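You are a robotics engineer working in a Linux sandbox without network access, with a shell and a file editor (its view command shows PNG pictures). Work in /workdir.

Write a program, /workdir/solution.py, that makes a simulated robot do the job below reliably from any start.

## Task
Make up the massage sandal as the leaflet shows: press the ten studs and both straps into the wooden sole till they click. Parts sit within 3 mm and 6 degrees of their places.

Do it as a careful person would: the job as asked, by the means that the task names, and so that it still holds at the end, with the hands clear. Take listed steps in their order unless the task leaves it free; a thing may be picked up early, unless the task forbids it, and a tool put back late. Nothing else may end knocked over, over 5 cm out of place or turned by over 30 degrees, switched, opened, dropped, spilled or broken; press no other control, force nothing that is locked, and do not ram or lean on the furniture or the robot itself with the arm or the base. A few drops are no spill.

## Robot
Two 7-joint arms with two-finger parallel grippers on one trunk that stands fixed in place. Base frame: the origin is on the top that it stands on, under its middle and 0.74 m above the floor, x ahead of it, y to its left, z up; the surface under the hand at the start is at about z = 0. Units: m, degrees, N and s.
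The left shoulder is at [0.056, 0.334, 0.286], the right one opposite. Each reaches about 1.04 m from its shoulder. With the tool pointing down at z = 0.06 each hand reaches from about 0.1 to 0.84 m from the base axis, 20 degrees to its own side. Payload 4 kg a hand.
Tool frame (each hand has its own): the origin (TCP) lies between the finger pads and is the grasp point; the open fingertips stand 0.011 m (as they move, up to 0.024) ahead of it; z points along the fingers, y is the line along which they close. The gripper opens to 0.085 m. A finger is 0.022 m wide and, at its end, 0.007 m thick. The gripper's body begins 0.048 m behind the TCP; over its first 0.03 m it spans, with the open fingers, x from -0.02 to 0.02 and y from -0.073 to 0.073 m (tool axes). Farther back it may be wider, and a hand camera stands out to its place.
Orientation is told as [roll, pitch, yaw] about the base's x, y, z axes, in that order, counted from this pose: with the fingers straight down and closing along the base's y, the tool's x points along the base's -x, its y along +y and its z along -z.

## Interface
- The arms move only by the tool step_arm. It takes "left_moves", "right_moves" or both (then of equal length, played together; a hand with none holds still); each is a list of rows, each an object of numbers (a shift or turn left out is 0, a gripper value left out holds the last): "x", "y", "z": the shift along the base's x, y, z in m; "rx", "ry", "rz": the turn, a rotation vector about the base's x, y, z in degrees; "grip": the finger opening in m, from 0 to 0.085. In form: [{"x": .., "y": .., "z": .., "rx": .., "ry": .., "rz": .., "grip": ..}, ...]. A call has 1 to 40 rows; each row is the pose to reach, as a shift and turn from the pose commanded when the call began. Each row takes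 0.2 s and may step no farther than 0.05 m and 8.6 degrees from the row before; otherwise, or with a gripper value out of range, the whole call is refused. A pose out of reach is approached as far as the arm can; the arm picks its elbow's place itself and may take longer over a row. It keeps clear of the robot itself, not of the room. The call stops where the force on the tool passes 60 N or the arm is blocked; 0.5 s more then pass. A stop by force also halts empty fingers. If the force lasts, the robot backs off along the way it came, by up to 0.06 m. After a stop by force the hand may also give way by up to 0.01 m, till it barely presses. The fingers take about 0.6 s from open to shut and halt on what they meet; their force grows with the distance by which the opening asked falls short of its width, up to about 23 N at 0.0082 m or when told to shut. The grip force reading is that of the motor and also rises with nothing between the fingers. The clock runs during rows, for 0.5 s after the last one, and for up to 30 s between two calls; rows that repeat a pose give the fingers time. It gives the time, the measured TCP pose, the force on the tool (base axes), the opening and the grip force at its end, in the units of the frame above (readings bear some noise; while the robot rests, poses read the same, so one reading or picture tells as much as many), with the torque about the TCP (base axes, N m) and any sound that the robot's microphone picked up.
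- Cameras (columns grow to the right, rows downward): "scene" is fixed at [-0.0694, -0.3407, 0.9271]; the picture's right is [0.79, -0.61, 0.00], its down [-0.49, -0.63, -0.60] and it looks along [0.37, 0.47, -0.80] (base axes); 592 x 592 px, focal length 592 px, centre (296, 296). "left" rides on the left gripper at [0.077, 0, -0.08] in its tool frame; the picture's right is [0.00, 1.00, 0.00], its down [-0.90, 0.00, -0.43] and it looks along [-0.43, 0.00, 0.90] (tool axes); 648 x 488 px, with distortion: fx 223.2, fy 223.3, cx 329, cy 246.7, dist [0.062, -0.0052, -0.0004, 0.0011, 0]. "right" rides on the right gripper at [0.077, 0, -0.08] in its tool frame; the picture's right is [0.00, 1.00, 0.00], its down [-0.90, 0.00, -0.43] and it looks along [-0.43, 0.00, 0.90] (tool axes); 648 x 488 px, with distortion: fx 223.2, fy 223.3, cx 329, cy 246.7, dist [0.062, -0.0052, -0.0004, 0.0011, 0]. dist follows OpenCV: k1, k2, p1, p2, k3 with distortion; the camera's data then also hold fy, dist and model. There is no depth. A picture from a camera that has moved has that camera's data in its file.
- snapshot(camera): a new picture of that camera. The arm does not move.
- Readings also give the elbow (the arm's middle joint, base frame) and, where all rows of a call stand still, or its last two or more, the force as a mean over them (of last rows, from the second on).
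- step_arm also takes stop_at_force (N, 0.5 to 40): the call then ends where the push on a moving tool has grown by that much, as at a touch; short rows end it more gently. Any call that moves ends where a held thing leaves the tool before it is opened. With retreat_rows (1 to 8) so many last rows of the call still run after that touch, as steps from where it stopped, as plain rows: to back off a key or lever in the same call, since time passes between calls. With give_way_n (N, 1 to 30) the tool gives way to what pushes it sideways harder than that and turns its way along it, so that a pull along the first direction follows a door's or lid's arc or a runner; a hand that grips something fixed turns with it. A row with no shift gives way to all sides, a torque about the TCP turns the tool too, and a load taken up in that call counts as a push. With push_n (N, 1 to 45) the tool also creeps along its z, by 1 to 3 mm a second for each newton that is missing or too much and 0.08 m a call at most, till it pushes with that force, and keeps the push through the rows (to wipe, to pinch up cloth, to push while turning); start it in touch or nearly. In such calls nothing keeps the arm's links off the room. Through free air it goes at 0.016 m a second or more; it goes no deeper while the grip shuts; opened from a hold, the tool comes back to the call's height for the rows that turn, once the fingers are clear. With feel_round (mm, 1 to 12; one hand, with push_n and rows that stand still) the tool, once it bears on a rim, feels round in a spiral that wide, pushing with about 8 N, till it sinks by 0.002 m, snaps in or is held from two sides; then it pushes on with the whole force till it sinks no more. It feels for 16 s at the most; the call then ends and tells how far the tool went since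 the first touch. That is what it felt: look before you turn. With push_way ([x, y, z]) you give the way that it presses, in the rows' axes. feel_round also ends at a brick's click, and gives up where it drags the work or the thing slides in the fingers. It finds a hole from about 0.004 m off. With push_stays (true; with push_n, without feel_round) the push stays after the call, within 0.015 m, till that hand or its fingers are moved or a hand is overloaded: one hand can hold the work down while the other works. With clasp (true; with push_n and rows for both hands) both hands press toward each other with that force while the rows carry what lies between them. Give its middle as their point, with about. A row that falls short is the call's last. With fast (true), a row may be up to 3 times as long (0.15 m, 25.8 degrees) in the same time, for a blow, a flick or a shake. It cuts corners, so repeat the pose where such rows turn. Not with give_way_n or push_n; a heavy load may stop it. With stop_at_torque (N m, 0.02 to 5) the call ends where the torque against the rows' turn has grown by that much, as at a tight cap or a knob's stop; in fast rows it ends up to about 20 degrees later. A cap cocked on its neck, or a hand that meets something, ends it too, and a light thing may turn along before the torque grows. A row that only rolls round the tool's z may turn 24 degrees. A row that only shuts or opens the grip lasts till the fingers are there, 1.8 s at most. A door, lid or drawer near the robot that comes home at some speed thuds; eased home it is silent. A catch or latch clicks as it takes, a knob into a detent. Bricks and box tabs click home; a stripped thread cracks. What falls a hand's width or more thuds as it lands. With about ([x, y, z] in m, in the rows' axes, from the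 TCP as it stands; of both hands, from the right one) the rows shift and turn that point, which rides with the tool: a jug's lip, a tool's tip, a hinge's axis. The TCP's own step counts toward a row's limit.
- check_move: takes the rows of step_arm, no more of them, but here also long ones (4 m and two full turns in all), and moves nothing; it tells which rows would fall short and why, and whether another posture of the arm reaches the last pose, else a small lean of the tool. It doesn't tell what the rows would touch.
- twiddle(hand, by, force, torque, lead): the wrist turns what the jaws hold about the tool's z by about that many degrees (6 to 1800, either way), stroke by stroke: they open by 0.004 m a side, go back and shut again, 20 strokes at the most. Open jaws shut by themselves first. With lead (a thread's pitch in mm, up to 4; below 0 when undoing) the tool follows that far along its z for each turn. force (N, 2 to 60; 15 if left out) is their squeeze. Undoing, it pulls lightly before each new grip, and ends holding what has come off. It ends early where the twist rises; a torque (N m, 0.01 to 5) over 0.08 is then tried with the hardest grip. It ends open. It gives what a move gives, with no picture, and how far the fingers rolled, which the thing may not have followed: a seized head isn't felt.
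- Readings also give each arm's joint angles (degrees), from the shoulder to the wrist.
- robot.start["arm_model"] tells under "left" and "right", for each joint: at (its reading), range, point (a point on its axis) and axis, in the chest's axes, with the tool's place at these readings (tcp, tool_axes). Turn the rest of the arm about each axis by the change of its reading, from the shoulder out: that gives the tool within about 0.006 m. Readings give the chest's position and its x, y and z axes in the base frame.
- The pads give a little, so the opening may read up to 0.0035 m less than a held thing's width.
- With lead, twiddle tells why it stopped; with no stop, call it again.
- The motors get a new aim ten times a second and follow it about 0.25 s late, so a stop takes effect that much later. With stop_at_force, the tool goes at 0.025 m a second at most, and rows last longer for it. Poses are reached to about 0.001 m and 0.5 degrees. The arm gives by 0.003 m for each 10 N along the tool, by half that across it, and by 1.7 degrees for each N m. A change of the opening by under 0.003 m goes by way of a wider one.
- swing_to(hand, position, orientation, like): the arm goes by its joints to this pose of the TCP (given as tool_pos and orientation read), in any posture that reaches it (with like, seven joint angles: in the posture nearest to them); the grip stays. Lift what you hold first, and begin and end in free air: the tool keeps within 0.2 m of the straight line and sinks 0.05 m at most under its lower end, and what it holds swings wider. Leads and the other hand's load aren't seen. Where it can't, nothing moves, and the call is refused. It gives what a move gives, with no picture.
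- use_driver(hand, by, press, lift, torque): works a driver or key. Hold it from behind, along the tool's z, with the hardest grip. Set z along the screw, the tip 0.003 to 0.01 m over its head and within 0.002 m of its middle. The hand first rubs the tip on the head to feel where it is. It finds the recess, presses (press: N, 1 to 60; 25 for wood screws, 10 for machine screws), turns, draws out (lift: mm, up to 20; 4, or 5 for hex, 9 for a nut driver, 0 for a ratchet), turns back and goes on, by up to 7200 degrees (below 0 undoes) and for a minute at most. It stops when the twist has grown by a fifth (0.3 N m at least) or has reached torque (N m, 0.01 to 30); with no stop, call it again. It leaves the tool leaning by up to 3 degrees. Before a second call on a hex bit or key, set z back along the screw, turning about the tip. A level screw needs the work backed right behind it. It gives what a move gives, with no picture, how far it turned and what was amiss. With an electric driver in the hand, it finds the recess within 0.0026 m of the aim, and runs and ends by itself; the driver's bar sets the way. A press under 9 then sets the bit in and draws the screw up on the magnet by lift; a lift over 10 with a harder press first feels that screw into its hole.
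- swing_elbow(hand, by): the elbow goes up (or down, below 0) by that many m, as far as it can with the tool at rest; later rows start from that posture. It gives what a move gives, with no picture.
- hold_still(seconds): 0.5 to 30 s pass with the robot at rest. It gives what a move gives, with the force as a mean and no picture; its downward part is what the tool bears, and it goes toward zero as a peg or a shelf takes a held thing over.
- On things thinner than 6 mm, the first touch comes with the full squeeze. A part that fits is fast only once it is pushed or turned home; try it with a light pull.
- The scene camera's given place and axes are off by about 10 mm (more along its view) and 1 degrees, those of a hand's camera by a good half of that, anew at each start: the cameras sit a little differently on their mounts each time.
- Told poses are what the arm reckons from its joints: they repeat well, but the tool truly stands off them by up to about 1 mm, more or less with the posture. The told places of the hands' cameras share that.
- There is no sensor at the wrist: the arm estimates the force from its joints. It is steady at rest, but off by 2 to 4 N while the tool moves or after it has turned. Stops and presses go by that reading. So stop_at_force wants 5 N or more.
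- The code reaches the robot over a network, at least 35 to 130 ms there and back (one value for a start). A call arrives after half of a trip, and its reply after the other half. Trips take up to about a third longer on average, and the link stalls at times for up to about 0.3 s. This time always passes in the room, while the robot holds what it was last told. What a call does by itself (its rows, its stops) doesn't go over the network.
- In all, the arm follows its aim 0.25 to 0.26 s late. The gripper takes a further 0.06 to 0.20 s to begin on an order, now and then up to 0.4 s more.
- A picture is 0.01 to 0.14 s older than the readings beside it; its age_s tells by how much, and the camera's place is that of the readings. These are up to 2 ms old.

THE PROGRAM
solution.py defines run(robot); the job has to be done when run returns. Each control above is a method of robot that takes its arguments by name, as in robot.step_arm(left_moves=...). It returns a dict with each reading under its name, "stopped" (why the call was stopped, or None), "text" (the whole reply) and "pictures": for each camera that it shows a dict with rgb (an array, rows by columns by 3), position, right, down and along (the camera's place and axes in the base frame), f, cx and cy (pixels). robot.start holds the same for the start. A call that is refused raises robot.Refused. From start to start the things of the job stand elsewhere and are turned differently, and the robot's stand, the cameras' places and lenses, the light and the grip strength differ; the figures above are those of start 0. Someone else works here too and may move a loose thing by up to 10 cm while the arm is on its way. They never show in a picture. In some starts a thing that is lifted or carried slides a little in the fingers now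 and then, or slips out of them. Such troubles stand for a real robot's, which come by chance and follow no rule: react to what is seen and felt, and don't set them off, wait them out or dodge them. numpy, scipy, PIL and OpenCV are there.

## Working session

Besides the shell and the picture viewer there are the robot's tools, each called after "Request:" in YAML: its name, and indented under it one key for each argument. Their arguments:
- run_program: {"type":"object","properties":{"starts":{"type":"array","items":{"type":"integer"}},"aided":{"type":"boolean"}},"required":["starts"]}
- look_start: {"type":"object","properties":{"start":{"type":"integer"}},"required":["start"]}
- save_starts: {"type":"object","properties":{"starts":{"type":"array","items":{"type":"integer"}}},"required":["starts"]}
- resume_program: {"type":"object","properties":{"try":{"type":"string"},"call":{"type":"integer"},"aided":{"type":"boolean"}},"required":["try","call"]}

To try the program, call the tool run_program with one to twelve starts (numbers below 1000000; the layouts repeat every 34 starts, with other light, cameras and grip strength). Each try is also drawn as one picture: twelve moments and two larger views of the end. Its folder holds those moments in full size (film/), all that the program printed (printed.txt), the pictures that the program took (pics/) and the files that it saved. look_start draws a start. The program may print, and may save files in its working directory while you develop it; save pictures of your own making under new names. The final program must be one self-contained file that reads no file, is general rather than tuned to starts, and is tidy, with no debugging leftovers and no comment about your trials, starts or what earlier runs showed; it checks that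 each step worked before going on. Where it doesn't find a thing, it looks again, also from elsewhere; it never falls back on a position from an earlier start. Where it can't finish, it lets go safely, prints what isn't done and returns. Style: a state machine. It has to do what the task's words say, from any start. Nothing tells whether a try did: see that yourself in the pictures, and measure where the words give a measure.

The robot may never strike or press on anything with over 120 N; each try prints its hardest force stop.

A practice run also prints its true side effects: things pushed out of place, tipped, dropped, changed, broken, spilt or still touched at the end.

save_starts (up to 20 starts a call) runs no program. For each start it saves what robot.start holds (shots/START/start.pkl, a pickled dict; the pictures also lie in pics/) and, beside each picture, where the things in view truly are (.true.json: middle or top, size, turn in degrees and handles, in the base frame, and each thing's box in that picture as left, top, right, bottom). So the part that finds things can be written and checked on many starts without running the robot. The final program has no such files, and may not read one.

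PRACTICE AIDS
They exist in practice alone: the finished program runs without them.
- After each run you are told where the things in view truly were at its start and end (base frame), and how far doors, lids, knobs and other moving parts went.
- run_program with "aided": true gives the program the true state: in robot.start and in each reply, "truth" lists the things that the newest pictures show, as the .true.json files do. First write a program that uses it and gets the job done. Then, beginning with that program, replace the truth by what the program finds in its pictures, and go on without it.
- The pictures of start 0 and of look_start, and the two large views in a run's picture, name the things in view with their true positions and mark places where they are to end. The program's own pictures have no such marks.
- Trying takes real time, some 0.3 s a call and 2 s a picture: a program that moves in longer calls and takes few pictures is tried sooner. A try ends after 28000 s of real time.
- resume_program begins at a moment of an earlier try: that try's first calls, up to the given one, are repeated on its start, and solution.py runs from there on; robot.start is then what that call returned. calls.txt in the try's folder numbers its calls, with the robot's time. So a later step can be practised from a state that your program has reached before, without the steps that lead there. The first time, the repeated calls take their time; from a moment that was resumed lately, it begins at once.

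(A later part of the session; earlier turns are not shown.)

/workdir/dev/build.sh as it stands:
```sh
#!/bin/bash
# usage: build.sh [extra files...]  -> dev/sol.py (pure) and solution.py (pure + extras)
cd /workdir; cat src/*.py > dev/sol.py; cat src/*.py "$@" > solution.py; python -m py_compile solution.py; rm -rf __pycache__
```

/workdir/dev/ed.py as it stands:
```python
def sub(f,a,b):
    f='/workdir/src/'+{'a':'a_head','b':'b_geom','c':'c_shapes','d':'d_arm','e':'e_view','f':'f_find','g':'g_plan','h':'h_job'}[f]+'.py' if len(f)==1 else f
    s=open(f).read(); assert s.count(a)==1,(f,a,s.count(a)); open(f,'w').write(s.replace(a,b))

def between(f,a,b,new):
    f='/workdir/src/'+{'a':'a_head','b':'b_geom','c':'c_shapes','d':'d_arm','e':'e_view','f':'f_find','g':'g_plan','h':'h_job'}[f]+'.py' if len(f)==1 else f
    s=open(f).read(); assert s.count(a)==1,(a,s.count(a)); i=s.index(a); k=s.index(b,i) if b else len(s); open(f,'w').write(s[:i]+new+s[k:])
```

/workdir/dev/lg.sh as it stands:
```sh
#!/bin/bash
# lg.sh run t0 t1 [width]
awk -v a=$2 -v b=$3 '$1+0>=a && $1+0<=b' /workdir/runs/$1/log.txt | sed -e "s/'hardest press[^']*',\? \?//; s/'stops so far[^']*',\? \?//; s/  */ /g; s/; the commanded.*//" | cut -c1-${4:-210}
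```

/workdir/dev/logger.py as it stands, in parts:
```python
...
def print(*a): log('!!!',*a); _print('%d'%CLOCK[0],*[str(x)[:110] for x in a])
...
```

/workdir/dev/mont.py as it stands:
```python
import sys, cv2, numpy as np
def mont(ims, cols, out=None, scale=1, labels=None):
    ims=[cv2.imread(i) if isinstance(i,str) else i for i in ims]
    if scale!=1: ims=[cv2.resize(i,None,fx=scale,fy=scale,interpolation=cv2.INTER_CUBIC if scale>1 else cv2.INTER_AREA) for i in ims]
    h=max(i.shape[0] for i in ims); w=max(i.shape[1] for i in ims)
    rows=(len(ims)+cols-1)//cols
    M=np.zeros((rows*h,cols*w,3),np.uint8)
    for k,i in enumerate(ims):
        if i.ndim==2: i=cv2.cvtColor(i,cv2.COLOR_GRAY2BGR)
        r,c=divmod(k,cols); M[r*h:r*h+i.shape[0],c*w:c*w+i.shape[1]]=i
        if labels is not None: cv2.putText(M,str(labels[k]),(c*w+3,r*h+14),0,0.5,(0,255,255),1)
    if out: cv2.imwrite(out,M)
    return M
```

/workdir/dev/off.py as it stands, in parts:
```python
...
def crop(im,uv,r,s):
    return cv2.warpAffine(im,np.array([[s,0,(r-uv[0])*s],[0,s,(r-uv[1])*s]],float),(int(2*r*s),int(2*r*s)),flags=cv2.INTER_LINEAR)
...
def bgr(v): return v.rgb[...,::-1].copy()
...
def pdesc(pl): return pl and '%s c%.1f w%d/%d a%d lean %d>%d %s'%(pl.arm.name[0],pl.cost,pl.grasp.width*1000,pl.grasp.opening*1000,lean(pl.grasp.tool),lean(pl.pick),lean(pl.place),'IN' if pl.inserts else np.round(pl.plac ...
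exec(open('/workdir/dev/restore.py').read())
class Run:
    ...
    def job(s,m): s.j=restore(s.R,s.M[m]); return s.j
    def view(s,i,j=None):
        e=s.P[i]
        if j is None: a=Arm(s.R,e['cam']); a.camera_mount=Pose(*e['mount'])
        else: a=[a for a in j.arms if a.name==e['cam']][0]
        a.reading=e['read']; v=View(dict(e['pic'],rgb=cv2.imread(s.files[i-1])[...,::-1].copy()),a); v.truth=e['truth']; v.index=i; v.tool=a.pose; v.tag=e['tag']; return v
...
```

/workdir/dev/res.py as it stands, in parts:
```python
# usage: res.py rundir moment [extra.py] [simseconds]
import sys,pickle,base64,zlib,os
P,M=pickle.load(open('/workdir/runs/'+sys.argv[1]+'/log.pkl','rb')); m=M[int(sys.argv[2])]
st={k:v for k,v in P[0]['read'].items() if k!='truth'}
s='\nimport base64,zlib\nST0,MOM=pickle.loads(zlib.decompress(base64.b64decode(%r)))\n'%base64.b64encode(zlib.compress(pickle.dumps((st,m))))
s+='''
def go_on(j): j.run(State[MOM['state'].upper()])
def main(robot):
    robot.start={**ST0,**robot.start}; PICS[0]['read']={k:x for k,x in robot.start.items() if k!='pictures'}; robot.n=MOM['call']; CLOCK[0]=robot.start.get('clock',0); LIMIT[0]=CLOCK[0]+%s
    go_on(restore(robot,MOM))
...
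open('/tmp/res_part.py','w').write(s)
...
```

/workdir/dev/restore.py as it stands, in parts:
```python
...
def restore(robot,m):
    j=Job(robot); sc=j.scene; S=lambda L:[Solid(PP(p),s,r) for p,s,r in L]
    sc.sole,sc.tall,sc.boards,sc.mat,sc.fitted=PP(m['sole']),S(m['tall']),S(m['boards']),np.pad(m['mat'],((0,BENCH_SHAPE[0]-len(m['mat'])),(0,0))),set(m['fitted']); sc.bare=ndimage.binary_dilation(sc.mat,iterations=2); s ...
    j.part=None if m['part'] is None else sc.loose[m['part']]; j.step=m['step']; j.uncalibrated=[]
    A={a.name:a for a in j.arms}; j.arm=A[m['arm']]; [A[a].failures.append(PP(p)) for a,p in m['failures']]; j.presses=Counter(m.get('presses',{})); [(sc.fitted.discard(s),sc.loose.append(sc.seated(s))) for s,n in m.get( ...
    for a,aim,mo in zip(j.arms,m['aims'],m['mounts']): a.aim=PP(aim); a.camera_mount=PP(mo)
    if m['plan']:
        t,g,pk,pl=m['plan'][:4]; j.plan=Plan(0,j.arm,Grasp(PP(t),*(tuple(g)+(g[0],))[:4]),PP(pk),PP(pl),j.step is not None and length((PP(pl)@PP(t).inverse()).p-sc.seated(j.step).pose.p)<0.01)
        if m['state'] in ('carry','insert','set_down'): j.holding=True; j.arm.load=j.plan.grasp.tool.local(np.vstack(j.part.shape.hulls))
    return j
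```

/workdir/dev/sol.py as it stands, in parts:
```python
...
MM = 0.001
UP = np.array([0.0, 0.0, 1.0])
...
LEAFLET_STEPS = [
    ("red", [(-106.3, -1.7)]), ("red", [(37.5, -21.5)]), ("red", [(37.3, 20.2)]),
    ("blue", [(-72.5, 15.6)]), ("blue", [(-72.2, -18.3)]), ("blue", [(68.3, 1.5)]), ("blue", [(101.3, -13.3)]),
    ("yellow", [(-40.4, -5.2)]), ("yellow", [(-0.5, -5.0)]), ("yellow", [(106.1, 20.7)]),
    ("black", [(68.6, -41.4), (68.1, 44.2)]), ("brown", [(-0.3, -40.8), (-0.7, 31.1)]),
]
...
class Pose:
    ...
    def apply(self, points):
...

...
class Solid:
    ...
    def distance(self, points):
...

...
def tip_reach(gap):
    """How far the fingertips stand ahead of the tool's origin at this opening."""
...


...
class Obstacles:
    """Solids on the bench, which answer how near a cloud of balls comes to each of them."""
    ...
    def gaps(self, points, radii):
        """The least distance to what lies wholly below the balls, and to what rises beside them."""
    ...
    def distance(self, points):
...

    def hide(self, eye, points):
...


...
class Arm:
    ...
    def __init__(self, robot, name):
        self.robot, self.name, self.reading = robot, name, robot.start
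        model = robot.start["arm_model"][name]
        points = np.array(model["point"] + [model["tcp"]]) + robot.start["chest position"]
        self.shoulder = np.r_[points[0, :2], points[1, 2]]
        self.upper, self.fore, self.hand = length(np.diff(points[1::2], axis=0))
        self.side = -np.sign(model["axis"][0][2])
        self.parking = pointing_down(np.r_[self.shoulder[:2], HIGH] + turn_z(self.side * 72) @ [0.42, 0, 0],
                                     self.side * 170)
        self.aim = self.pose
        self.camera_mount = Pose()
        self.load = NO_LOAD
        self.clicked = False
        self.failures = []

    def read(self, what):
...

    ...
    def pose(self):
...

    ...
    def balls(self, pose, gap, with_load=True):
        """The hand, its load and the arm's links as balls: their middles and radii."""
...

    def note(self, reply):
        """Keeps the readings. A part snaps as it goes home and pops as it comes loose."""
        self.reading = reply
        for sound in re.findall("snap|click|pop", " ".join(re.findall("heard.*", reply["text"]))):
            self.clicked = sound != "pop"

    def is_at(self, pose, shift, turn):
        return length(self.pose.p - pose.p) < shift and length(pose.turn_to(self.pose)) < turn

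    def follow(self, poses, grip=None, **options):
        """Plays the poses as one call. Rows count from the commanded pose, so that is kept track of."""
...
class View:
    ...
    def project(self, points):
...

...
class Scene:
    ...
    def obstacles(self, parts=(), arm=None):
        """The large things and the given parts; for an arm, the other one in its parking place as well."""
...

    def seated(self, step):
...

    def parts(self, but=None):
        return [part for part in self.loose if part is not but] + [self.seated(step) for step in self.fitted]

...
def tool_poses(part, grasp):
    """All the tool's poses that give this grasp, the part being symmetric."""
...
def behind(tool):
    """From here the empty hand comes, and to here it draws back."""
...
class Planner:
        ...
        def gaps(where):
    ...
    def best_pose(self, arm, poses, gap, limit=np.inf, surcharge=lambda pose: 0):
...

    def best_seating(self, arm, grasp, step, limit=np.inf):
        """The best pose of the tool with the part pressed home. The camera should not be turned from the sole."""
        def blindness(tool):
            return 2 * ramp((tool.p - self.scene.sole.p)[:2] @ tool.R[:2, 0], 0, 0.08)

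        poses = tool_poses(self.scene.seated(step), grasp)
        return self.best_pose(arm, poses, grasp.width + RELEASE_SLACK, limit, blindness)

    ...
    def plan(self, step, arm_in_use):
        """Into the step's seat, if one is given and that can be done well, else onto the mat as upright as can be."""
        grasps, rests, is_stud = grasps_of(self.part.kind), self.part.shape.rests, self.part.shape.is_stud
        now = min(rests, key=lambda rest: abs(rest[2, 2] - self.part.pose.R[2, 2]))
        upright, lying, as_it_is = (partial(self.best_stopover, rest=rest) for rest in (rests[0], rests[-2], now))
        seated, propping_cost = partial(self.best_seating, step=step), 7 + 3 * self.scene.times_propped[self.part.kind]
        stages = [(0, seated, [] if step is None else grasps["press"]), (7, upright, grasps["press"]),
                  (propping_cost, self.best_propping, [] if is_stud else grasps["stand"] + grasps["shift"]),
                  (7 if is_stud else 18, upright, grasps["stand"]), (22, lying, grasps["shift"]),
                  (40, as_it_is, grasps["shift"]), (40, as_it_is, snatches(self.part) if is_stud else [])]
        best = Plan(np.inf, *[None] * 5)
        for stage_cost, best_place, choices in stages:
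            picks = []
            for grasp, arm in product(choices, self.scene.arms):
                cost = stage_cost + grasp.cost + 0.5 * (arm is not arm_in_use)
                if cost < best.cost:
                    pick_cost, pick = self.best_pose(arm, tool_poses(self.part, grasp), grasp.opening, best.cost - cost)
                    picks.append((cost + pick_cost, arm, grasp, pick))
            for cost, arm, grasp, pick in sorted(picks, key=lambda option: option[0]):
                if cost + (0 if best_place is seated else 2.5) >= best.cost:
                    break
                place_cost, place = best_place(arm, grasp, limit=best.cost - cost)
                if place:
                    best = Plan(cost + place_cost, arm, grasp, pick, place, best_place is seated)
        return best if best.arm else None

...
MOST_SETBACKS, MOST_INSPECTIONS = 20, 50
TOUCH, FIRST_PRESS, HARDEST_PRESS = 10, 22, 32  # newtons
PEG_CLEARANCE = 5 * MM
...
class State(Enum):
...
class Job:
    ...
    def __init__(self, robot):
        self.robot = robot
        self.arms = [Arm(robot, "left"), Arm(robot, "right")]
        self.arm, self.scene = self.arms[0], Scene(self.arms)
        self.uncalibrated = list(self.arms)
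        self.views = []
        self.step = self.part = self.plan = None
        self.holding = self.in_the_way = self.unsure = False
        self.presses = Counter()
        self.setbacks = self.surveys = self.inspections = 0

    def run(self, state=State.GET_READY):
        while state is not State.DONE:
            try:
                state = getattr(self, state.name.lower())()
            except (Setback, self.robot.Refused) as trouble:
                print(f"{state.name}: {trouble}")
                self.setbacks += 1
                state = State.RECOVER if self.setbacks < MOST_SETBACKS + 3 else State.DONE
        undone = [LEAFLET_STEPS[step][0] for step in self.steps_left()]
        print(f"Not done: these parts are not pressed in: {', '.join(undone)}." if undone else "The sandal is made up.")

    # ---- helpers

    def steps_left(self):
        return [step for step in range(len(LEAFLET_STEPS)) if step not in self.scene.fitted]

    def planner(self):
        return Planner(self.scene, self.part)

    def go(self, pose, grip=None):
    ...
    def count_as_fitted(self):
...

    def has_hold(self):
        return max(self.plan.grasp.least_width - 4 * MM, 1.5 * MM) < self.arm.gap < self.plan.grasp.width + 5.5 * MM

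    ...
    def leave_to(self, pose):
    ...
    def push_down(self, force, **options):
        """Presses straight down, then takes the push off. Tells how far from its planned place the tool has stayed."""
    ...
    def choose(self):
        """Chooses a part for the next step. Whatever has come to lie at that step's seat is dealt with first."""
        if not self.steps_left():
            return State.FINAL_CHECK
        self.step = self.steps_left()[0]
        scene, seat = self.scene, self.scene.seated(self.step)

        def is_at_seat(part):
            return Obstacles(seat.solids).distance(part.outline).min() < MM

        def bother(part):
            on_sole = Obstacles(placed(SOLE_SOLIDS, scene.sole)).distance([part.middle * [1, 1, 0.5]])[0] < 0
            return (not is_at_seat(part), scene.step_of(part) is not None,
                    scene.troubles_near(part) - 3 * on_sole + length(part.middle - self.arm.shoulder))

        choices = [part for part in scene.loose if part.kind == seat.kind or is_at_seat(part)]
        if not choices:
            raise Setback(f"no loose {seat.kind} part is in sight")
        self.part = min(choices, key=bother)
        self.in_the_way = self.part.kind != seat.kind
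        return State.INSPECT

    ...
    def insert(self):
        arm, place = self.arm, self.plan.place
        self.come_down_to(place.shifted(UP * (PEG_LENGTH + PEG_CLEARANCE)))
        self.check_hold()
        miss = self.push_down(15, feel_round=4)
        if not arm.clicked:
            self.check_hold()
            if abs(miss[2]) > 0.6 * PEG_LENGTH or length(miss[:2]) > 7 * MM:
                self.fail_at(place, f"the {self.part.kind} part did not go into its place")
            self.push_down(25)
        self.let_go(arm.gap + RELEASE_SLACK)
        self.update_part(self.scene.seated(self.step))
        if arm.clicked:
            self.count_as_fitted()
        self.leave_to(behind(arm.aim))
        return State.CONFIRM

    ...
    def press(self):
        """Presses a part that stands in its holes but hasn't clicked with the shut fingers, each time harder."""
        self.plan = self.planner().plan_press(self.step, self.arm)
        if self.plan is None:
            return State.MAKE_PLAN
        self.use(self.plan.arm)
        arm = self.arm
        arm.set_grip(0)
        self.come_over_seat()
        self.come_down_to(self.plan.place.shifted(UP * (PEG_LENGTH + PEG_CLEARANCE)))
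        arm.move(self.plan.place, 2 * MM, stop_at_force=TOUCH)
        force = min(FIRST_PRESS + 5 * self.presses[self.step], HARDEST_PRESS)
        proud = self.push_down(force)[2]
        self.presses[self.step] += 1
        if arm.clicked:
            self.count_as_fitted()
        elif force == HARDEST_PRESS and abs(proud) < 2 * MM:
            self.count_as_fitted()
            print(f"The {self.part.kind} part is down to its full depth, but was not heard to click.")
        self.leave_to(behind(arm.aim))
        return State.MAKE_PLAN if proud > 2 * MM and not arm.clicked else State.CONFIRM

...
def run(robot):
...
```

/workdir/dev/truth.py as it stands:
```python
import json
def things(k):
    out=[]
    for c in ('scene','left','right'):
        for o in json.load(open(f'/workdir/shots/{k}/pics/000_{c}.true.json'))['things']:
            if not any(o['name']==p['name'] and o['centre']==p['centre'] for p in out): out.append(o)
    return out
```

Request:
resume_program:
  try: "034_start136"
  call: 242
  aided: true

```text
start 136: the program ran to its end; ended at 881 s after 124 calls; force stops 0; side effects: none; picture: runs/036_start136/film.png
truly, at the start (base frame, m): wooden sole middle [0.371, 0.142, 0.014], turned -105.0 degrees; red massage stud middle [0.127, 0.083, 0.012], turned -23.0 degrees; blue massage stud middle [0.21, 0.061, 0.012], turned 50.0 degrees; blue massage stud middle [0.211, -0.151, 0.012], turned 89.0 degrees; yellow massage stud middle [0.213, 0.099, 0.014], turned 4.0 degrees; yellow massage stud middle [0.197, -0.113, 0.014], turned 87.0 degrees; red massage stud middle [0.442, 0.551, 0.012], turned 123.0 degrees; red massage stud middle [0.207, 0.267, 0.012], turned 117.0 degrees; blue massage stud middle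 [0.313, -0.245, 0.02], turned -169.0 degrees; yellow massage stud middle [0.438, -0.042, 0.014], turned 0.0 degrees; blue massage stud middle [0.224, 0.332, 0.012], turned -5.0 degrees; brown instep strap middle [0.196, 0.408, 0.035], turned 155.0 degrees; black toe strap middle [0.441, -0.202, 0.013], turned 178.0 degrees; sandal leaflet middle [0.595, 0.105, 0.133], turned -91.0 degrees; sandal parts board middle [0.323, -0.145, 0.009], turned -90.0 degrees; upturned shoe middle [0.478, -0.38, 0.08], turned -90.0 degrees
truly, at the end (base frame, m): wooden sole middle [0.37, 0.141, 0.014], turned -105.0 degrees; red massage stud middle [0.338, 0.111, 0.03], turned 26.0 degrees; blue massage stud middle [0.371, 0.216, 0.03], turned 128.0 degrees; blue massage stud middle [0.329, 0.047, 0.03], turned 41.0 degrees; yellow massage stud middle [0.365, 0.143, 0.032], turned 3.0 degrees; yellow massage stud middle [0.375, 0.181, 0.032], turned 143.0 degrees; red massage stud middle [0.379, 0.1, 0.03], turned -24.0 degrees; red massage stud middle [0.396, 0.244, 0.03], turned -88.0 degrees; yellow massage stud middle [0.361, 0.033, 0.032], turned -33.0 degrees; blue massage stud middle [0.404, 0.207, 0.03], turned -84.0 degrees; brown instep strap middle [0.196, 0.408, 0.035], turned 155.0 degrees; black toe strap middle [0.353, 0.075, 0.046], turned 75.0 degrees; sandal parts board middle [0.323, 0.405, 0.009], turned -90.0 degrees; sandal leaflet middle [0.595, 0.105, 0.133], turned -91.0 degrees
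DEV CUTOFF
880 Not done: these parts are not pressed in: brown.
rss 154 MB cpu 24
```

```bash
cd /workdir && dev/lg.sh 036_start136 600 720 150 | grep  " part\|plan \|seated\|snap\|held\|!!!"; grep -c snap runs/036_start136/log.txt; python dev/dig.py 034 | cut -c1-200 | head -60
```

```text
 603.2 seated TRUE d [4.7, 13.8, 5.5] -18.0 90
 611.2 part blue [249.7, -118.0, 30.5] tilt 0 az 0 yaw -25 floor 18.0 TRUE d [0.3, 1.0, -0.5] 135.0 0
 611.2 == make_plan m3 6
 611.2 plan right c0.7 w16/29 a0 lean 0>0 IN cpu 1.3
 617.0 part blue [250.5, -117.5, 30.5] tilt 0 az 0 yaw -25 floor 18.0 TRUE d [-0.5, 0.5, -0.5] 135.0 0
 627.1 held, in tool axes [1.3, -0.6, 2.4] (41.0, 0) yaw -106
 635.7 seated TRUE d [-0.1, 0.8, -0.5] 41.0 0
 642.5 part yellow [197.1, -114.4, 13.8] tilt 0 az 0 yaw 3 floor 0.0 TRUE d [-0.1, 1.4, 0.3] 87.0 0
 642.5 == make_plan m11 7
 642.5 plan left c1.2 w14/27 a0 lean 0>0 IN cpu 1.1
 660.6 part yellow [196.9, -112.9, 13.8] tilt 0 az 0 yaw 3 floor 0.0 TRUE d [0.1, -0.1, 0.3] 87.0 0
 671.9 held, in tool axes [0.8, -0.1, 0.1] (143.0, 0) yaw 75
 681.1 seated TRUE d [0.3, -0.2, 0.3] 143.0 0
 688.8 part yellow [212.7, 99.4, 13.7] tilt 0 az 0 yaw 1 floor 0.0 TRUE d [0.3, -0.4, 0.3] 4.0 0
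 688.8 == make_plan m19 8
 688.8 plan left c1.1 w14/27 a0 lean 0>0 IN cpu 1.6
 693.3 part yellow [212.7, 99.5, 13.7] tilt 0 az 0 yaw 1 floor 0.0 TRUE d [0.3, -0.5, 0.3] 4.0 0
 702.4 held, in tool axes [0.9, 0.4, 0.1] (3.0, 1) yaw 90
 711.4 seated TRUE d [0.5, -0.6, 0.3] 3.0 0
 717.8 part yellow [436.9, -41.5, 13.7] tilt 0 az 0 yaw -8 floor 0.0 TRUE d [1.1, -0.5, 0.3] 0.0 0
 717.8 == make_plan m27 9
 717.8 plan left c0.5 w14/27 a0 lean 0>0 IN cpu 2.4
5
--- 034_start126
  408.3 !!! INSPECT: the blue part is not where it was seen
   red:l15 red:l0 red:l0 blu:l40 blu:l15 blu:r0 blu/t180:l135(w16,c32)> blu/t90:l43(w16,c12)> blu:l0 yel:l30 yel/t90:l90(w21,c46)> yel/t90:l43(w14,c13)> yel:l0 yel:r0 bla/t90:l87(w5,c18)> bla/t42:l0 b
   held max None lik [(0.45, 'ins'), (0.82, 'app'), (0.85, 'app')]
--- 034_start127
  576.0 inspect #263 F [-2.9, 0.3, -9.6] 
   red:r0 red:r0 red:l0 blu:l15 blu:l0 blu:l0 blu:l0 yel:l0 yel:l0 yel:r0 bla:l0 bro:l30
   held max None lik [(0.87, 'app'), (0.88, 'app'), (0.88, 'ins')]
--- 034_start128
  303.7 pick #119 F [0.8, 1.6, 3.0] stopped in row 4 (left hand): the force on the tool changed by as much
  303.7 !!! PICK: the fingers met something on their way to the blue part
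  660.9 felt [-0.0037, -0.0022, -0.0104]
  747.2 felt [0.0024, 0.0003, -0.0103]
   red:r0 red:r15 red:l0 blu:l0 blu:l0 blu:l15 blu:r0 blu:l0 yel:l15 yel:r0 yel:r0 bla:r0 bro:l45
   held max None lik [(0.74, 'app'), (0.82, 'app'), (0.84, 'app')]
--- 034_start129
  172.0 !!! PICK: the red part is not in the fingers as it should be
   red:l15 red:l0 red/t180:l135(w20,c33)> red/t90:l43(w20,c12)> red:l0 red:l0 blu:l30 blu:r0 blu:r0 blu:l0 yel:r0 yel:r0 yel:l0 bla:r30 bro/t90:l76(w5,c14)> bro/t32:l0
   held max None lik [(0.83, 'app'), (0.83, 'app'), (0.86, 'ins')]
--- 034_start136
  426.5 carry #166 F [2.0, 0.9, 0.8] stopped in row 13 (left hand): the held thing left the tool
  426.5 !!! CARRY: the left arm did not get through: stopped in row 13 (left hand): the held thing left the tool; the commanded pose is now the measured
  559.1 felt [0.0015, 0.0081, -0.0069]
  565.5 == press m62 5
  578.9 == press m65 5
  591.6 == press m68 5
  603.2 !!! The blue part is down to its full depth, but was not heard to click.
   red:r0 red:r0 red:l0 blu:l30 blu:r0 blu:l0 blu/t18:r15 blu:r0 yel:l0 yel:l0 yel:l0 bla/t90:l74(w5,c17)> bla/t42:l0 bro:l30
   held max None lik [(0.76, 'app'), (0.78, 'ins'), (0.79, 'app')]
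--- 034_start138
  602.9 felt [0.0048, 0.0002, -0.005]
  609.2 == press m93 10
   red:l15 red:l0 red:r0 blu:l0 blu:r0 blu:l0 blu:l0 yel:l30 yel:l0 yel:r0 bla:r15 bro:l30
   held max None lik [(0.86, 'ins'), (0.88, 'app'), (0.88, 'app')]
--- 034_start140
  485.4 !!! INSPECT: the yellow part is not where it was seen
  803.2 route r [270.0, -198.6, 97.5] -> [1.7, -127.1, 137.5] NONE cpu 1.0
   red:r15 red:r15 red:l15 blu:r0 blu:l15 blu:r0 blu:r30 yel/t90:l90(w14,c28)> yel:l0 yel/t90:l43(w14,c12)> yel:l0 yel:l15 bla:l45(w8,c25)> bla:l0 bro:l50(w5,c16)> bro/t37:l15
   held max None lik [(0.0, 'ins'), (0.77, 'app'), (0.84, 'app')]
--- 034_start146
  51.0 survey #20 F [6.8, -4.6, 4.3] 
  53.7 survey #22 F [7.1, -3.5, 4.8] 
  82.5 calibrate #36 F [7.8, -2.3, 5.5] 
  447.7 route l [245.0, 124.9, 123.6] -> [-51.0, 139.9, 183.6] NONE cpu 2.5
  623.5 set_down #268 F [-0.1, 0.9, 0.8] stopped in row 1 (left hand): the held thing left the tool
   red:l15 red:l0 red:r15 blu:r0 blu:l0 blu:l30 blu:l0 yel:r15 yel/t3:r15 yel:r0 bla:l45(w8,c25)> bla/t90:l45(w8,c24)> bla:l0 bro:r0
   held max None lik [(0.86, 'app'), (0.87, 'ins'), (0.87, 'ins')]
--- 034_start149
  180.5 !!! INSERT: the red part is not in the fingers as it should be
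  181.3 recover #67 F [-2.0, -0.2, 0.3] stopped in row 1 (left hand): the held thing left the tool
  238.8 == press m15 0
   red:l0 red:l0 red:l0 blu:l0 blu:l0 blu:l0 blu:r0 yel:l0 yel:r0 yel:r0 bla:r0 bro:l40(w5,c15)> bro/t41:l0
   held max None lik [(0.89, 'app'), (0.89, 'app'), (0.9, 'app')]
--- 034_start152
  499.4 felt [-0.0011, 0.0031, -0.0095]
   red:r0 red:r0 red:l0 blu:l30 blu:l30 blu:l0 blu/t7:l0 yel:l0 yel:l0 yel:r15 bla:r0 bro/t90:l45(w8,c14)> bro/t32:l0
   held max None lik [(0.78, 'app'), (0.85, 'ins'), (0.88, 'app')]
--- 034_start153
  47.0 survey #15 F [1.9, -5.7, -6.9] 
  49.6 survey #17 F [4.5, -6.5, -7.0] 
```

```bash
cd /workdir && cat > /tmp/x2.py <<'E'

def go_on(j):
    j.scene.fitted.discard(5); j.scene.loose.append(j.scene.seated(5)); j.run(State.CONFIRM)
E
python dev/res.py 034_start136 69 /tmp/x2.py 150; python dev/dig.py 034 | tail -9 | cut -c1-400
```

```text
confirm call 242
   red:l15 red:l15 red:l0 blu:r0 blu:r0 blu:l0 blu:l0 yel:l30 yel:l0 yel:l0 bla/t90:l71(w5,c21)> bla/t42:l0 bro:l0
   held max None lik [(0.8, 'app'), (0.81, 'app'), (0.86, 'app')]
--- 034_start154
  190.3 !!! APPROACH: the red part is no longer where it was
  411.9 set_down #159 F [-0.8, 0.4, 0.3] stopped in row 2 (left hand): the held thing left the tool
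  423.0 !!! INSPECT: the red part is not where it was seen
  1117.2 route l [203.4, 28.7, 100.2] -> [-61.1, 149.2, 200.2] NONE cpu 0.5
   red:r0 red/t180:l135(w20,c31)> red:l15 red/t90:l35(w20,c12)> red:r0 red/t180:l135(w20,c31)> red/t95:l90(w20,c27)> red/t90:l90(w20,c27)> red/t90:l43(w20,c12)> red:l0 blu:l15 blu:l15 blu:l0 blu:l0 yel:l0 yel:l0 yel/t2:r0 bla:r48(w5,c27)> bla/t90:l110(w8,c28)> bla/t90:l56(w5,c17)> bla/t48:l48(w5,c19)> bla/t42:l0 bro:l0
   held max None lik [(0.0, 'app'), (0.36, 'ins'), (0.65, 'ins')]
```

Request:
resume_program:
  try: "034_start136"
  call: 242
  aided: true

```text
start 136: the program ran to its end; ended at 757 s after 82 calls; force stops 0; side effects: none; picture: runs/037_start136/film.png
truly, at the start (base frame, m): wooden sole middle [0.371, 0.142, 0.014], turned -105.0 degrees; red massage stud middle [0.127, 0.083, 0.012], turned -23.0 degrees; blue massage stud middle [0.21, 0.061, 0.012], turned 50.0 degrees; blue massage stud middle [0.211, -0.151, 0.012], turned 89.0 degrees; yellow massage stud middle [0.213, 0.099, 0.014], turned 4.0 degrees; yellow massage stud middle [0.197, -0.113, 0.014], turned 87.0 degrees; red massage stud middle [0.442, 0.551, 0.012], turned 123.0 degrees; red massage stud middle [0.207, 0.267, 0.012], turned 117.0 degrees; blue massage stud middle [0.313, -0.245, 0.02], turned -169.0 degrees; yellow massage stud middle [0.438, -0.042, 0.014], turned 0.0 degrees; blue massage stud middle [0.224, 0.332, 0.012], turned -5.0 degrees; brown instep strap middle [0.196, 0.408, 0.035], turned 155.0 degrees; black toe strap middle [0.441, -0.202, 0.013], turned 178.0 degrees; sandal leaflet middle [0.595, 0.105, 0.133], turned -91.0 degrees; sandal parts board middle [0.323, -0.145, 0.009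], turned -90.0 degrees; upturned shoe middle [0.478, -0.38, 0.08], turned -90.0 degrees
truly, at the end (base frame, m): wooden sole middle [0.372, 0.135, 0.014], turned -105.0 degrees; red massage stud middle [0.341, 0.104, 0.03], turned 26.0 degrees; blue massage stud middle [0.373, 0.21, 0.03], turned 128.0 degrees; blue massage stud middle [0.356, 0.069, 0.03], turned 33.0 degrees; yellow massage stud middle [0.213, 0.099, 0.014], turned 4.0 degrees; yellow massage stud middle [0.197, -0.113, 0.014], turned 87.0 degrees; red massage stud middle [0.382, 0.094, 0.031], turned -22.0 degrees; red massage stud middle [0.398, 0.238, 0.03], turned -87.0 degrees; blue massage stud middle [0.565, 0.513, 0.012], turned -139.0 degrees; yellow massage stud middle [0.438, -0.042, 0.014], turned 0.0 degrees; blue massage stud middle [0.406, 0.201, 0.03], turned -84.0 degrees; brown instep strap middle [0.196, 0.408, 0.035], turned 155.0 degrees; black toe strap middle [0.441, -0.202, 0.013], turned 178.0 degrees; sandal leaflet middle [0.595, 0.105, 0.133], turned -91.0 degrees; sandal parts board middle [0.323, -0.145, 0.009], turned -90.0 degrees; sandal parts board middle [0.323, 0.405, 0.009], turned -90.0 degrees
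DEV CUTOFF
756 Not done: these parts are not pressed in: blue, yellow, yellow, yellow, black, brown.
rss 189 MB cpu 17
```

```bash
cd /workdir && dev/lg.sh 037_start136 600 760 150 | grep  " part\| plan \|seated\|snap\|held\|!!!" | head -16
```

```text
 603.2 seated TRUE d [4.6, 13.8, 5.5] -18.0 90
 625.9 part blue [357.4, 87.4, 36.0] tilt 90 az 72 yaw 72 floor 28.0 TRUE d [0.6, -0.4, -0.0] -18.0 90
 625.9 plan left c50.4 w22/35 a90 lean 0>0 [505.1, 446.0, 28.3] cpu 9.5
 639.5 part blue [357.3, 86.5, 36.0] tilt 90 az 72 yaw 72 floor 28.0 TRUE d [0.7, 0.5, -0.0] -18.0 90
 680.3 part blue [495.0, 436.8, 8.0] tilt 90 az 75 yaw 75 floor 0.0 TRUE d [1.0, 0.2, 0.0] -15.0 90
 680.3 plan left c12.2 w16/29 a43 lean 47>43 [554.3, 528.8, 27.7] cpu 0.6
 687.5 part blue [495.0, 436.0, 8.0] tilt 90 az 75 yaw 75 floor 0.0 TRUE d [1.0, 1.0, 0.0] -15.0 90
 731.1 part blue [249.8, -117.9, 30.5] tilt 0 az 0 yaw -3 floor 18.0 TRUE d [0.2, 0.9, -0.5] 135.0 0
 731.1 plan right c0.9 w16/29 a0 lean 0>0 IN cpu 0.7
 736.3 part blue [250.7, -117.5, 30.5] tilt 0 az 0 yaw -3 floor 18.0 TRUE d [-0.7, 0.5, -0.5] 135.0 0
 748.1 held, in tool axes [0.4, -0.9, -0.6] (33.0, 1) yaw -105
 756.8 !!! Not done: these parts are not pressed in: blue, yellow, yellow, yellow, black, brown.
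```

```bash
cd /workdir && dev/lg.sh 037_start136 626 665 200 | grep -v "route" | head -24; cat > /tmp/t3.py <<'E'
exec(open('/workdir/dev/off.py').read())
R=Run('037_start136')
for i,e in enumerate(R.P):
    if e.get('truth'): print(i,e['tag'],[(o['centre'],o['tilt']) for o in e['truth'] if (o['name'][:3]=='red' and o['centre'][1]<0.12) or 'wooden' in o['name']])
j=R.job(4); ims=[]; s=j.scene.seated(5)
for k in (5,len(R.P)-2,len(R.P)-1):
    v=R.view(k,j); uv=v.project(s.middle)[0]; ims.append(crop(bgr(v),uv,100,2))
cv2.imwrite('v/a.png',np.hstack(ims))
E
python /tmp/t3.py
```

```text
 639.5 #252 l 10 [367.9, 90.3, 105.1] err [-0.6, 0.8, -0.7] 0.1 F [0.6, -0.6, -0.2] gap 35.5 j3 38 
 639.5 pic 5 left approach 
 639.5 likeness 0.82 1 
 639.5 part blue [357.3, 86.5, 36.0] tilt 90 az 72 yaw 72 floor 28.0 TRUE d [0.7, 0.5, -0.0] -18.0 90
 639.5 == pick m5 5
 642.9 #254 l 4 [367.8, 89.4, 55.1] err [-0.3, 0.6, -0.3] 0.1 F [-0.5, 0.3, -1.3] gap 35.5 j3 32 stop_a=10 
 644.1 #255 l 1 [367.8, 89.4, 55.1] err [-0.8, 2.0, -0.3] 0.1 F [-1.6, 4.2, -1.4] gap 18.4 j3 33 
 646.0 #256 l 5 [367.0, 91.4, 104.8] err [0.2, -1.8, 0.6] 0.2 F [-1.5, -0.1, -0.5] gap 18.4 j3 39 ['heard: pop']
 646.0 == set_down m6 5
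 648.2 #257 elbow raised [-8.3, -11.4, 0.3] None
 653.8 #258 l 25 [505.1, 446.0, 78.3] err [0.3, -0.5, -0.4] 0.3 F [-0.8, 0.2, -1.6] gap 18.4 j3 15 
 656.6 #259 l 3 [505.1, 446.0, 31.3] err [-0.0, -0.4, -0.7] 0.3 F [-0.9, 1.0, -0.2] gap 18.4 j3 13 stop_a=10 
 657.4 #260 l 1 [505.1, 446.0, 30.8] err [0.3, -0.4, 0.1] 0.4 F [-1.1, 1.3, -0.6] gap 18.4 j3 13 
 658.3 #261 l 1 [505.1, 446.0, 30.3] err [0.2, -0.1, -0.5] 0.3 F [-1.6, 0.8, 0.2] gap 18.4 j3 13 
 659.1 #262 l 1 [505.1, 446.0, 29.8] err [0.3, -0.1, 0.1] 0.3 F [-1.4, 0.7, 0.1] gap 18.4 j3 13 
 660.0 #263 l 1 [505.1, 446.0, 29.3] err [0.4, -0.5, -0.6] 0.3 F [-0.5, 1.3, 0.2] gap 18.4 j3 13 
 660.8 #264 l 1 [505.1, 446.0, 28.8] err [0.5, -0.5, 0.0] 0.3 F [-0.8, 1.3, 0.2] gap 18.4 j3 13 
 661.7 #265 l 1 [505.1, 446.0, 28.3] err [0.4, -0.1, -0.6] 0.3 F [-0.1, 2.5, 0.8] gap 18.4 j3 13 
 662.6 #266 l 1 [505.1, 446.0, 27.8] err [0.5, -0.1, 0.0] 0.3 F [-0.4, 1.9, 0.2] gap 18.4 j3 13 
 663.6 #267 l 1 [505.1, 446.0, 27.3] err [0.4, -0.3, -0.4] 0.3 F [-1.0, 2.2, 0.3] gap 18.4 j3 13 
 664.5 #268 l 1 [505.1, 446.0, 26.8] err [0.4, -0.3, 0.1] 0.3 F [-1.0, 2.1, 0.4] gap 18.4 j3 13 
1 confirm [([0.37, 0.141, 0.014], 0), ([0.339, 0.11, 0.03], 0), ([0.38, 0.099, 0.03], 0)]
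2 inspect [([0.37, 0.141, 0.014], 0), ([0.339, 0.11, 0.03], 0), ([0.38, 0.099, 0.03], 0)]
3 inspect [([0.37, 0.141, 0.014], 0), ([0.339, 0.11, 0.03], 0), ([0.38, 0.099, 0.03], 0)]
4 inspect [([0.37, 0.141, 0.014], 0), ([0.339, 0.11, 0.03], 0), ([0.38, 0.099, 0.03], 0)]
5 approach [([0.37, 0.141, 0.014], 0), ([0.339, 0.11, 0.03], 0), ([0.38, 0.099, 0.03], 0)]
6 inspect [([0.372, 0.136, 0.014], 0), ([0.341, 0.105, 0.03], 0), ([0.382, 0.094, 0.031], 0)]
7 inspect [([0.372, 0.136, 0.014], 0), ([0.341, 0.105, 0.03], 0), ([0.382, 0.094, 0.031], 0)]
8 inspect [([0.372, 0.136, 0.014], 0), ([0.341, 0.105, 0.03], 0), ([0.382, 0.094, 0.031], 0)]
9 approach [([0.372, 0.136, 0.014], 0), ([0.341, 0.105, 0.03], 0), ([0.382, 0.094, 0.031], 0)]
10 inspect [([0.372, 0.136, 0.014], 0), ([0.341, 0.105, 0.03], 0), ([0.382, 0.094, 0.031], 0)]
11 inspect [([0.372, 0.136, 0.014], 0), ([0.341, 0.105, 0.03], 0), ([0.382, 0.094, 0.031], 0)]
12 approach [([0.372, 0.136, 0.014], 0), ([0.341, 0.105, 0.03], 0), ([0.382, 0.094, 0.031], 0)]
13 carry [([0.372, 0.136, 0.014], 0), ([0.341, 0.105, 0.03], 0), ([0.382, 0.094, 0.031], 0)]
14 carry [([0.372, 0.136, 0.014], 0), ([0.341, 0.105, 0.03], 0), ([0.382, 0.094, 0.031], 0)]
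```

View /workdir/v/a.png

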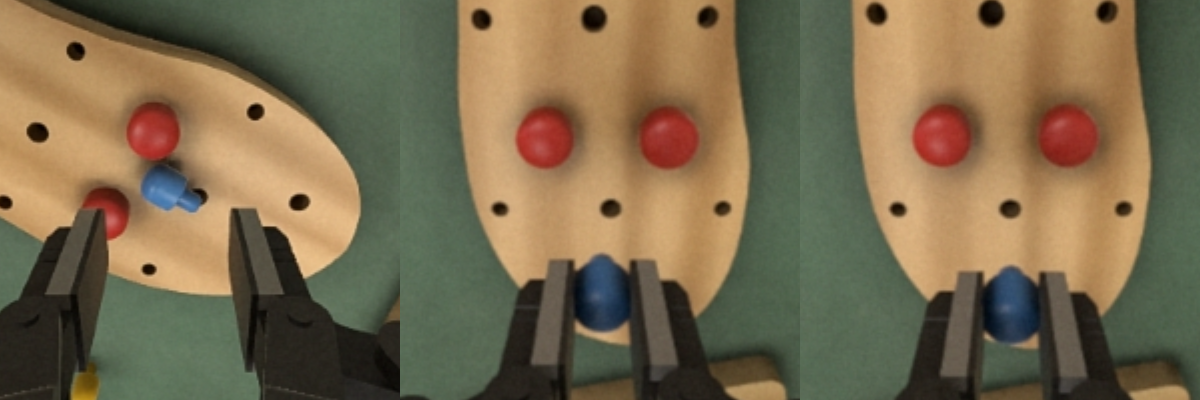

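```bash
cd /workdir && cat > /tmp/e.py <<'E'
exec(open('dev/ed.py').read())
sub('d','''        self.clicked = False
        self.failures''','''        self.clicked, self.clicks, self.popped_at = False, 0, None
        self.failures''')
between('d','    def note(self','    def is_at','''    def note(self, reply):
        """Keeps the readings. A part snaps as it goes home; it pops as it comes loose, which takes a click back."""
        before, self.reading = self.pose, reply
        for sound in re.findall("snap|click|pop", " ".join(re.findall("heard.*", reply["text"]))):
            self.clicked = sound != "pop"
            self.clicks += 1 if self.clicked else -1
            if not self.clicked:
                self.popped_at = min(before, self.pose, key=lambda pose: pose.p[2])

''')
sub('f','''    def parts(self, but=None):''','''    def is_covered(self, step):
        """Whether a strap spans the step's part."""
        top = self.seated(step).pose.apply([[0, 0, self.seated(step).shape.height + 3 * MM]])
        return self.obstacles(self.parts()).hide(top[0] + UP * 0.06, top)[0]

    def parts(self, but=None):''')
sub('g','''    def best_seating(self''','''    def best_pick(self, arm, grasp, limit=np.inf):
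        """The best pose of the tool to take the part so. It costs more if the closing fingers brush something else."""
        cost, pick = self.best_pose(arm, tool_poses(self.part, grasp), grasp.opening, limit)
        closed = min(grasp.width, self.part.shape.width)
        if pick and self.obstacles[arm].gaps(*arm.balls(pick, closed, with_load=False)).min() < 0:
            cost += 15
        return cost, pick

    def best_seating(self''')
sub('g','self.best_pose(arm, tool_poses(self.part, grasp), grasp.opening, best.cost - cost)','self.best_pick(arm, grasp, best.cost - cost)')
sub('h','''        self.presses = Counter()
''','''        self.presses, self.suspects = Counter(), []
''')
sub('h','''    def has_hold(self):''','''    def follow_up_pops(self):
        """Till a pop is made up for by a click, fitted parts are taken up again one by one, the nearest to it first."""
        scene = self.scene
        for arm in self.arms:
            if arm.popped_at:
                tips, arm.popped_at = arm.popped_at.apply([[0, 0, tip_reach(0)]]), None
                self.suspects = sorted(scene.fitted, key=lambda s: Obstacles(scene.seated(s).solids).distance(tips)[0])
        while self.suspects and self.clicks_missing() > 0:
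            step = self.suspects.pop(0)
            if step in scene.fitted and not scene.is_covered(step):
                scene.fitted.remove(step)
                scene.loose.append(scene.seated(step))
                self.presses[step] = len(PRESSES)

    def has_hold(self):''')
sub('h','''    def planner(self):''','''    def clicks_missing(self):
        return len(self.scene.fitted) - sum(arm.clicks for arm in self.arms)

    def planner(self):''')
sub('h','''        if not self.steps_left():
            return State.FINAL_CHECK''','''        self.follow_up_pops()
        if not self.steps_left():
            return State.FINAL_CHECK''')
sub('h','TOUCH, FIRST_PRESS, HARDEST_PRESS = 10, 22, 32  # newtons','TOUCH, PRESSES = 10, (22, 26, 30)  # newtons')
between('h','        force = min(FIRST_PRESS','        self.leave_to(behind(arm.aim))\n        return State.MAKE_PLAN if','''        force = PRESSES[min(self.presses[self.step], len(PRESSES) - 1)]
        proud = self.push_down(force)[2]
        self.presses[self.step] += 1
        if arm.clicked or (force == PRESSES[-1] and abs(proud) < 2 * MM):
            self.count_as_fitted()
''')
between('h','        undone = [LEAFLET','    # ---- helpers','''        self.report()

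    def report(self):
        undone = [LEAFLET_STEPS[step][0] for step in self.steps_left()]
        if undone:
            print(f"Not done: these parts are not pressed in: {', '.join(undone)}.")
        elif self.clicks_missing() > 0:
            print(f"All parts are pressed into their places, but {self.clicks_missing()} of them did not click.")
        else:
            print("The sandal is made up.")

''')
sub('dev/restore.py',"    return j","    j.arms[0].clicks=len(sc.fitted)\n    return j")
E
python /tmp/e.py; dev/build.sh; python dev/lint.py
cat > /tmp/t3.py <<'E'
exec(open('/workdir/dev/off.py').read())
R=Run('037_start136'); j=R.job(3); t=time.time(); pl=j.planner().plan(5,j.arm); print(pdesc(pl),time.time()-t)
E
python /tmp/t3.py; cat > /tmp/x2.py <<'E'

def go_on(j):
    j.scene.fitted.discard(5); j.scene.loose.append(j.scene.seated(5)); j.arms[0].clicks-=1; j.run(State.CONFIRM)
E
python dev/res.py 037_start136 5 150
```

```text
never loaded []
undefined set()
longest [(119, 1373), (119, 1520), (119, 1631), (120, 783), (120, 893), (120, 1356), (120, 1515), (120, 1551)] 0
l c65.4 w22/35 a90 lean 0>0 [0.51 0.45] 6.689988613128662
pick call 253
```

```bash
cd /workdir && python dev/res.py 034_start136 69 /tmp/x2.py 700
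```

```text
confirm call 242
```

Request:
resume_program:
  try: "034_start136"
  call: 242
  aided: true

```text
start 136: the program ran to its end; ended at 1125 s after 241 calls; force stops 0; side effects: none; picture: runs/038_start136/film.png
truly, at the start (base frame, m): wooden sole middle [0.371, 0.142, 0.014], turned -105.0 degrees; red massage stud middle [0.127, 0.083, 0.012], turned -23.0 degrees; blue massage stud middle [0.21, 0.061, 0.012], turned 50.0 degrees; blue massage stud middle [0.211, -0.151, 0.012], turned 89.0 degrees; yellow massage stud middle [0.213, 0.099, 0.014], turned 4.0 degrees; yellow massage stud middle [0.197, -0.113, 0.014], turned 87.0 degrees; red massage stud middle [0.442, 0.551, 0.012], turned 123.0 degrees; red massage stud middle [0.207, 0.267, 0.012], turned 117.0 degrees; blue massage stud middle [0.313, -0.245, 0.02], turned -169.0 degrees; yellow massage stud middle [0.438, -0.042, 0.014], turned 0.0 degrees; blue massage stud middle [0.224, 0.332, 0.012], turned -5.0 degrees; brown instep strap middle [0.196, 0.408, 0.035], turned 155.0 degrees; black toe strap middle [0.441, -0.202, 0.013], turned 178.0 degrees; sandal leaflet middle [0.595, 0.105, 0.133], turned -91.0 degrees; sandal parts board middle [0.323, -0.145, 0.009], turned -90.0 degrees; upturned shoe middle [0.478, -0.38, 0.08], turned -90.0 degrees
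truly, at the end (base frame, m): wooden sole middle [0.371, 0.136, 0.014], turned -105.0 degrees; red massage stud middle [0.34, 0.104, 0.03], turned 26.0 degrees; blue massage stud middle [0.372, 0.21, 0.03], turned 128.0 degrees; yellow massage stud middle [0.377, 0.176, 0.032], turned 82.0 degrees; yellow massage stud middle [0.366, 0.137, 0.032], turned 132.0 degrees; red massage stud middle [0.381, 0.094, 0.03], turned -26.0 degrees; red massage stud middle [0.397, 0.239, 0.03], turned -87.0 degrees; blue massage stud middle [0.332, 0.041, 0.03], turned -30.0 degrees; yellow massage stud middle [0.364, 0.027, 0.032], turned -45.0 degrees; blue massage stud middle [0.405, 0.201, 0.03], turned -83.0 degrees; brown instep strap middle [0.366, 0.137, 0.053], turned 76.0 degrees; black toe strap middle [0.355, 0.069, 0.046], turned -105.0 degrees
1124 The sandal is made up.
rss 190 MB cpu 42
```

```bash
cd /workdir && dev/lg.sh 038_start136 600 800 170 | grep  " part\| plan \|seated\|heard\|== press\|!!!" | head -24
```

```text
 603.2 seated TRUE d [4.6, 13.8, 5.5] -18.0 90
 625.4 part blue [357.4, 87.6, 36.0] tilt 90 az 72 yaw 72 floor 28.0 TRUE d [0.6, -0.6, -0.0] -18.0 90
 625.4 plan left c65.4 w22/35 a90 lean 0>0 [505.1, 446.0, 28.3] cpu 7.7
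 637.2 part blue [357.2, 86.5, 36.0] tilt 90 az 72 yaw 72 floor 28.0 TRUE d [0.8, 0.5, -0.0] -18.0 90
 643.2 #256 l 5 [367.0, 91.2, 104.7] err [0.2, -1.3, 0.3] 0.2 F [1.3, -0.4, 1.0] gap 18.8 j3 38 ['heard: pop']
 673.8 part red [381.7, 93.8, 30.0] tilt 0 az 0 yaw -5 floor 18.0 TRUE d [0.3, 0.2, 1.0] -26.0 0
 673.8 == press m9 2
 684.9 #284 l 3 [381.6, 93.9, 66.0] err [0.3, -0.8, -0.7] 0.1 F [-4.4, 3.8, 29.0] gap 0.0 j3 8 push_n=30 ['heard: snap']
 687.4 seated TRUE d [0.5, 0.1, -0.0] -26.0 0
 702.1 part blue [496.7, 436.7, 8.0] tilt 90 az 77 yaw 77 floor 0.0 TRUE d [0.3, 0.3, 0.0] -14.0 90
 702.1 plan left c12.4 w16/29 a43 lean 47>43 [554.3, 528.8, 27.7] cpu 0.7
 709.0 part blue [496.7, 436.2, 8.0] tilt 90 az 77 yaw 77 floor 0.0 TRUE d [0.3, 0.8, 0.0] -14.0 90
 753.4 part blue [249.7, -117.9, 30.5] tilt 0 az 0 yaw 13 floor 18.0 TRUE d [0.3, 0.9, -0.5] 135.0 0
 753.4 plan right c0.9 w16/29 a0 lean 0>0 IN cpu 1.6
 759.7 part blue [250.7, -117.4, 30.5] tilt 0 az 0 yaw 13 floor 18.0 TRUE d [-0.7, 0.4, -0.5] 135.0 0
 779.5 seated TRUE d [-0.1, 1.5, -0.5] 32.0 0
 793.7 part blue [563.5, 513.0, 12.5] tilt 0 az 0 yaw -10 floor 0.0 TRUE d [0.5, 0.0, -0.5] -116.0 0
 793.7 plan left c0.5 w16/29 a0 lean 0>0 IN cpu 0.8
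 797.2 part blue [563.4, 513.2, 12.5] tilt 0 az 0 yaw -10 floor 0.0 TRUE d [0.6, -0.2, -0.5] -116.0 0
```

```bash
cd /workdir && dev/build.sh dev/logger.py
```

```text
(no output)
```

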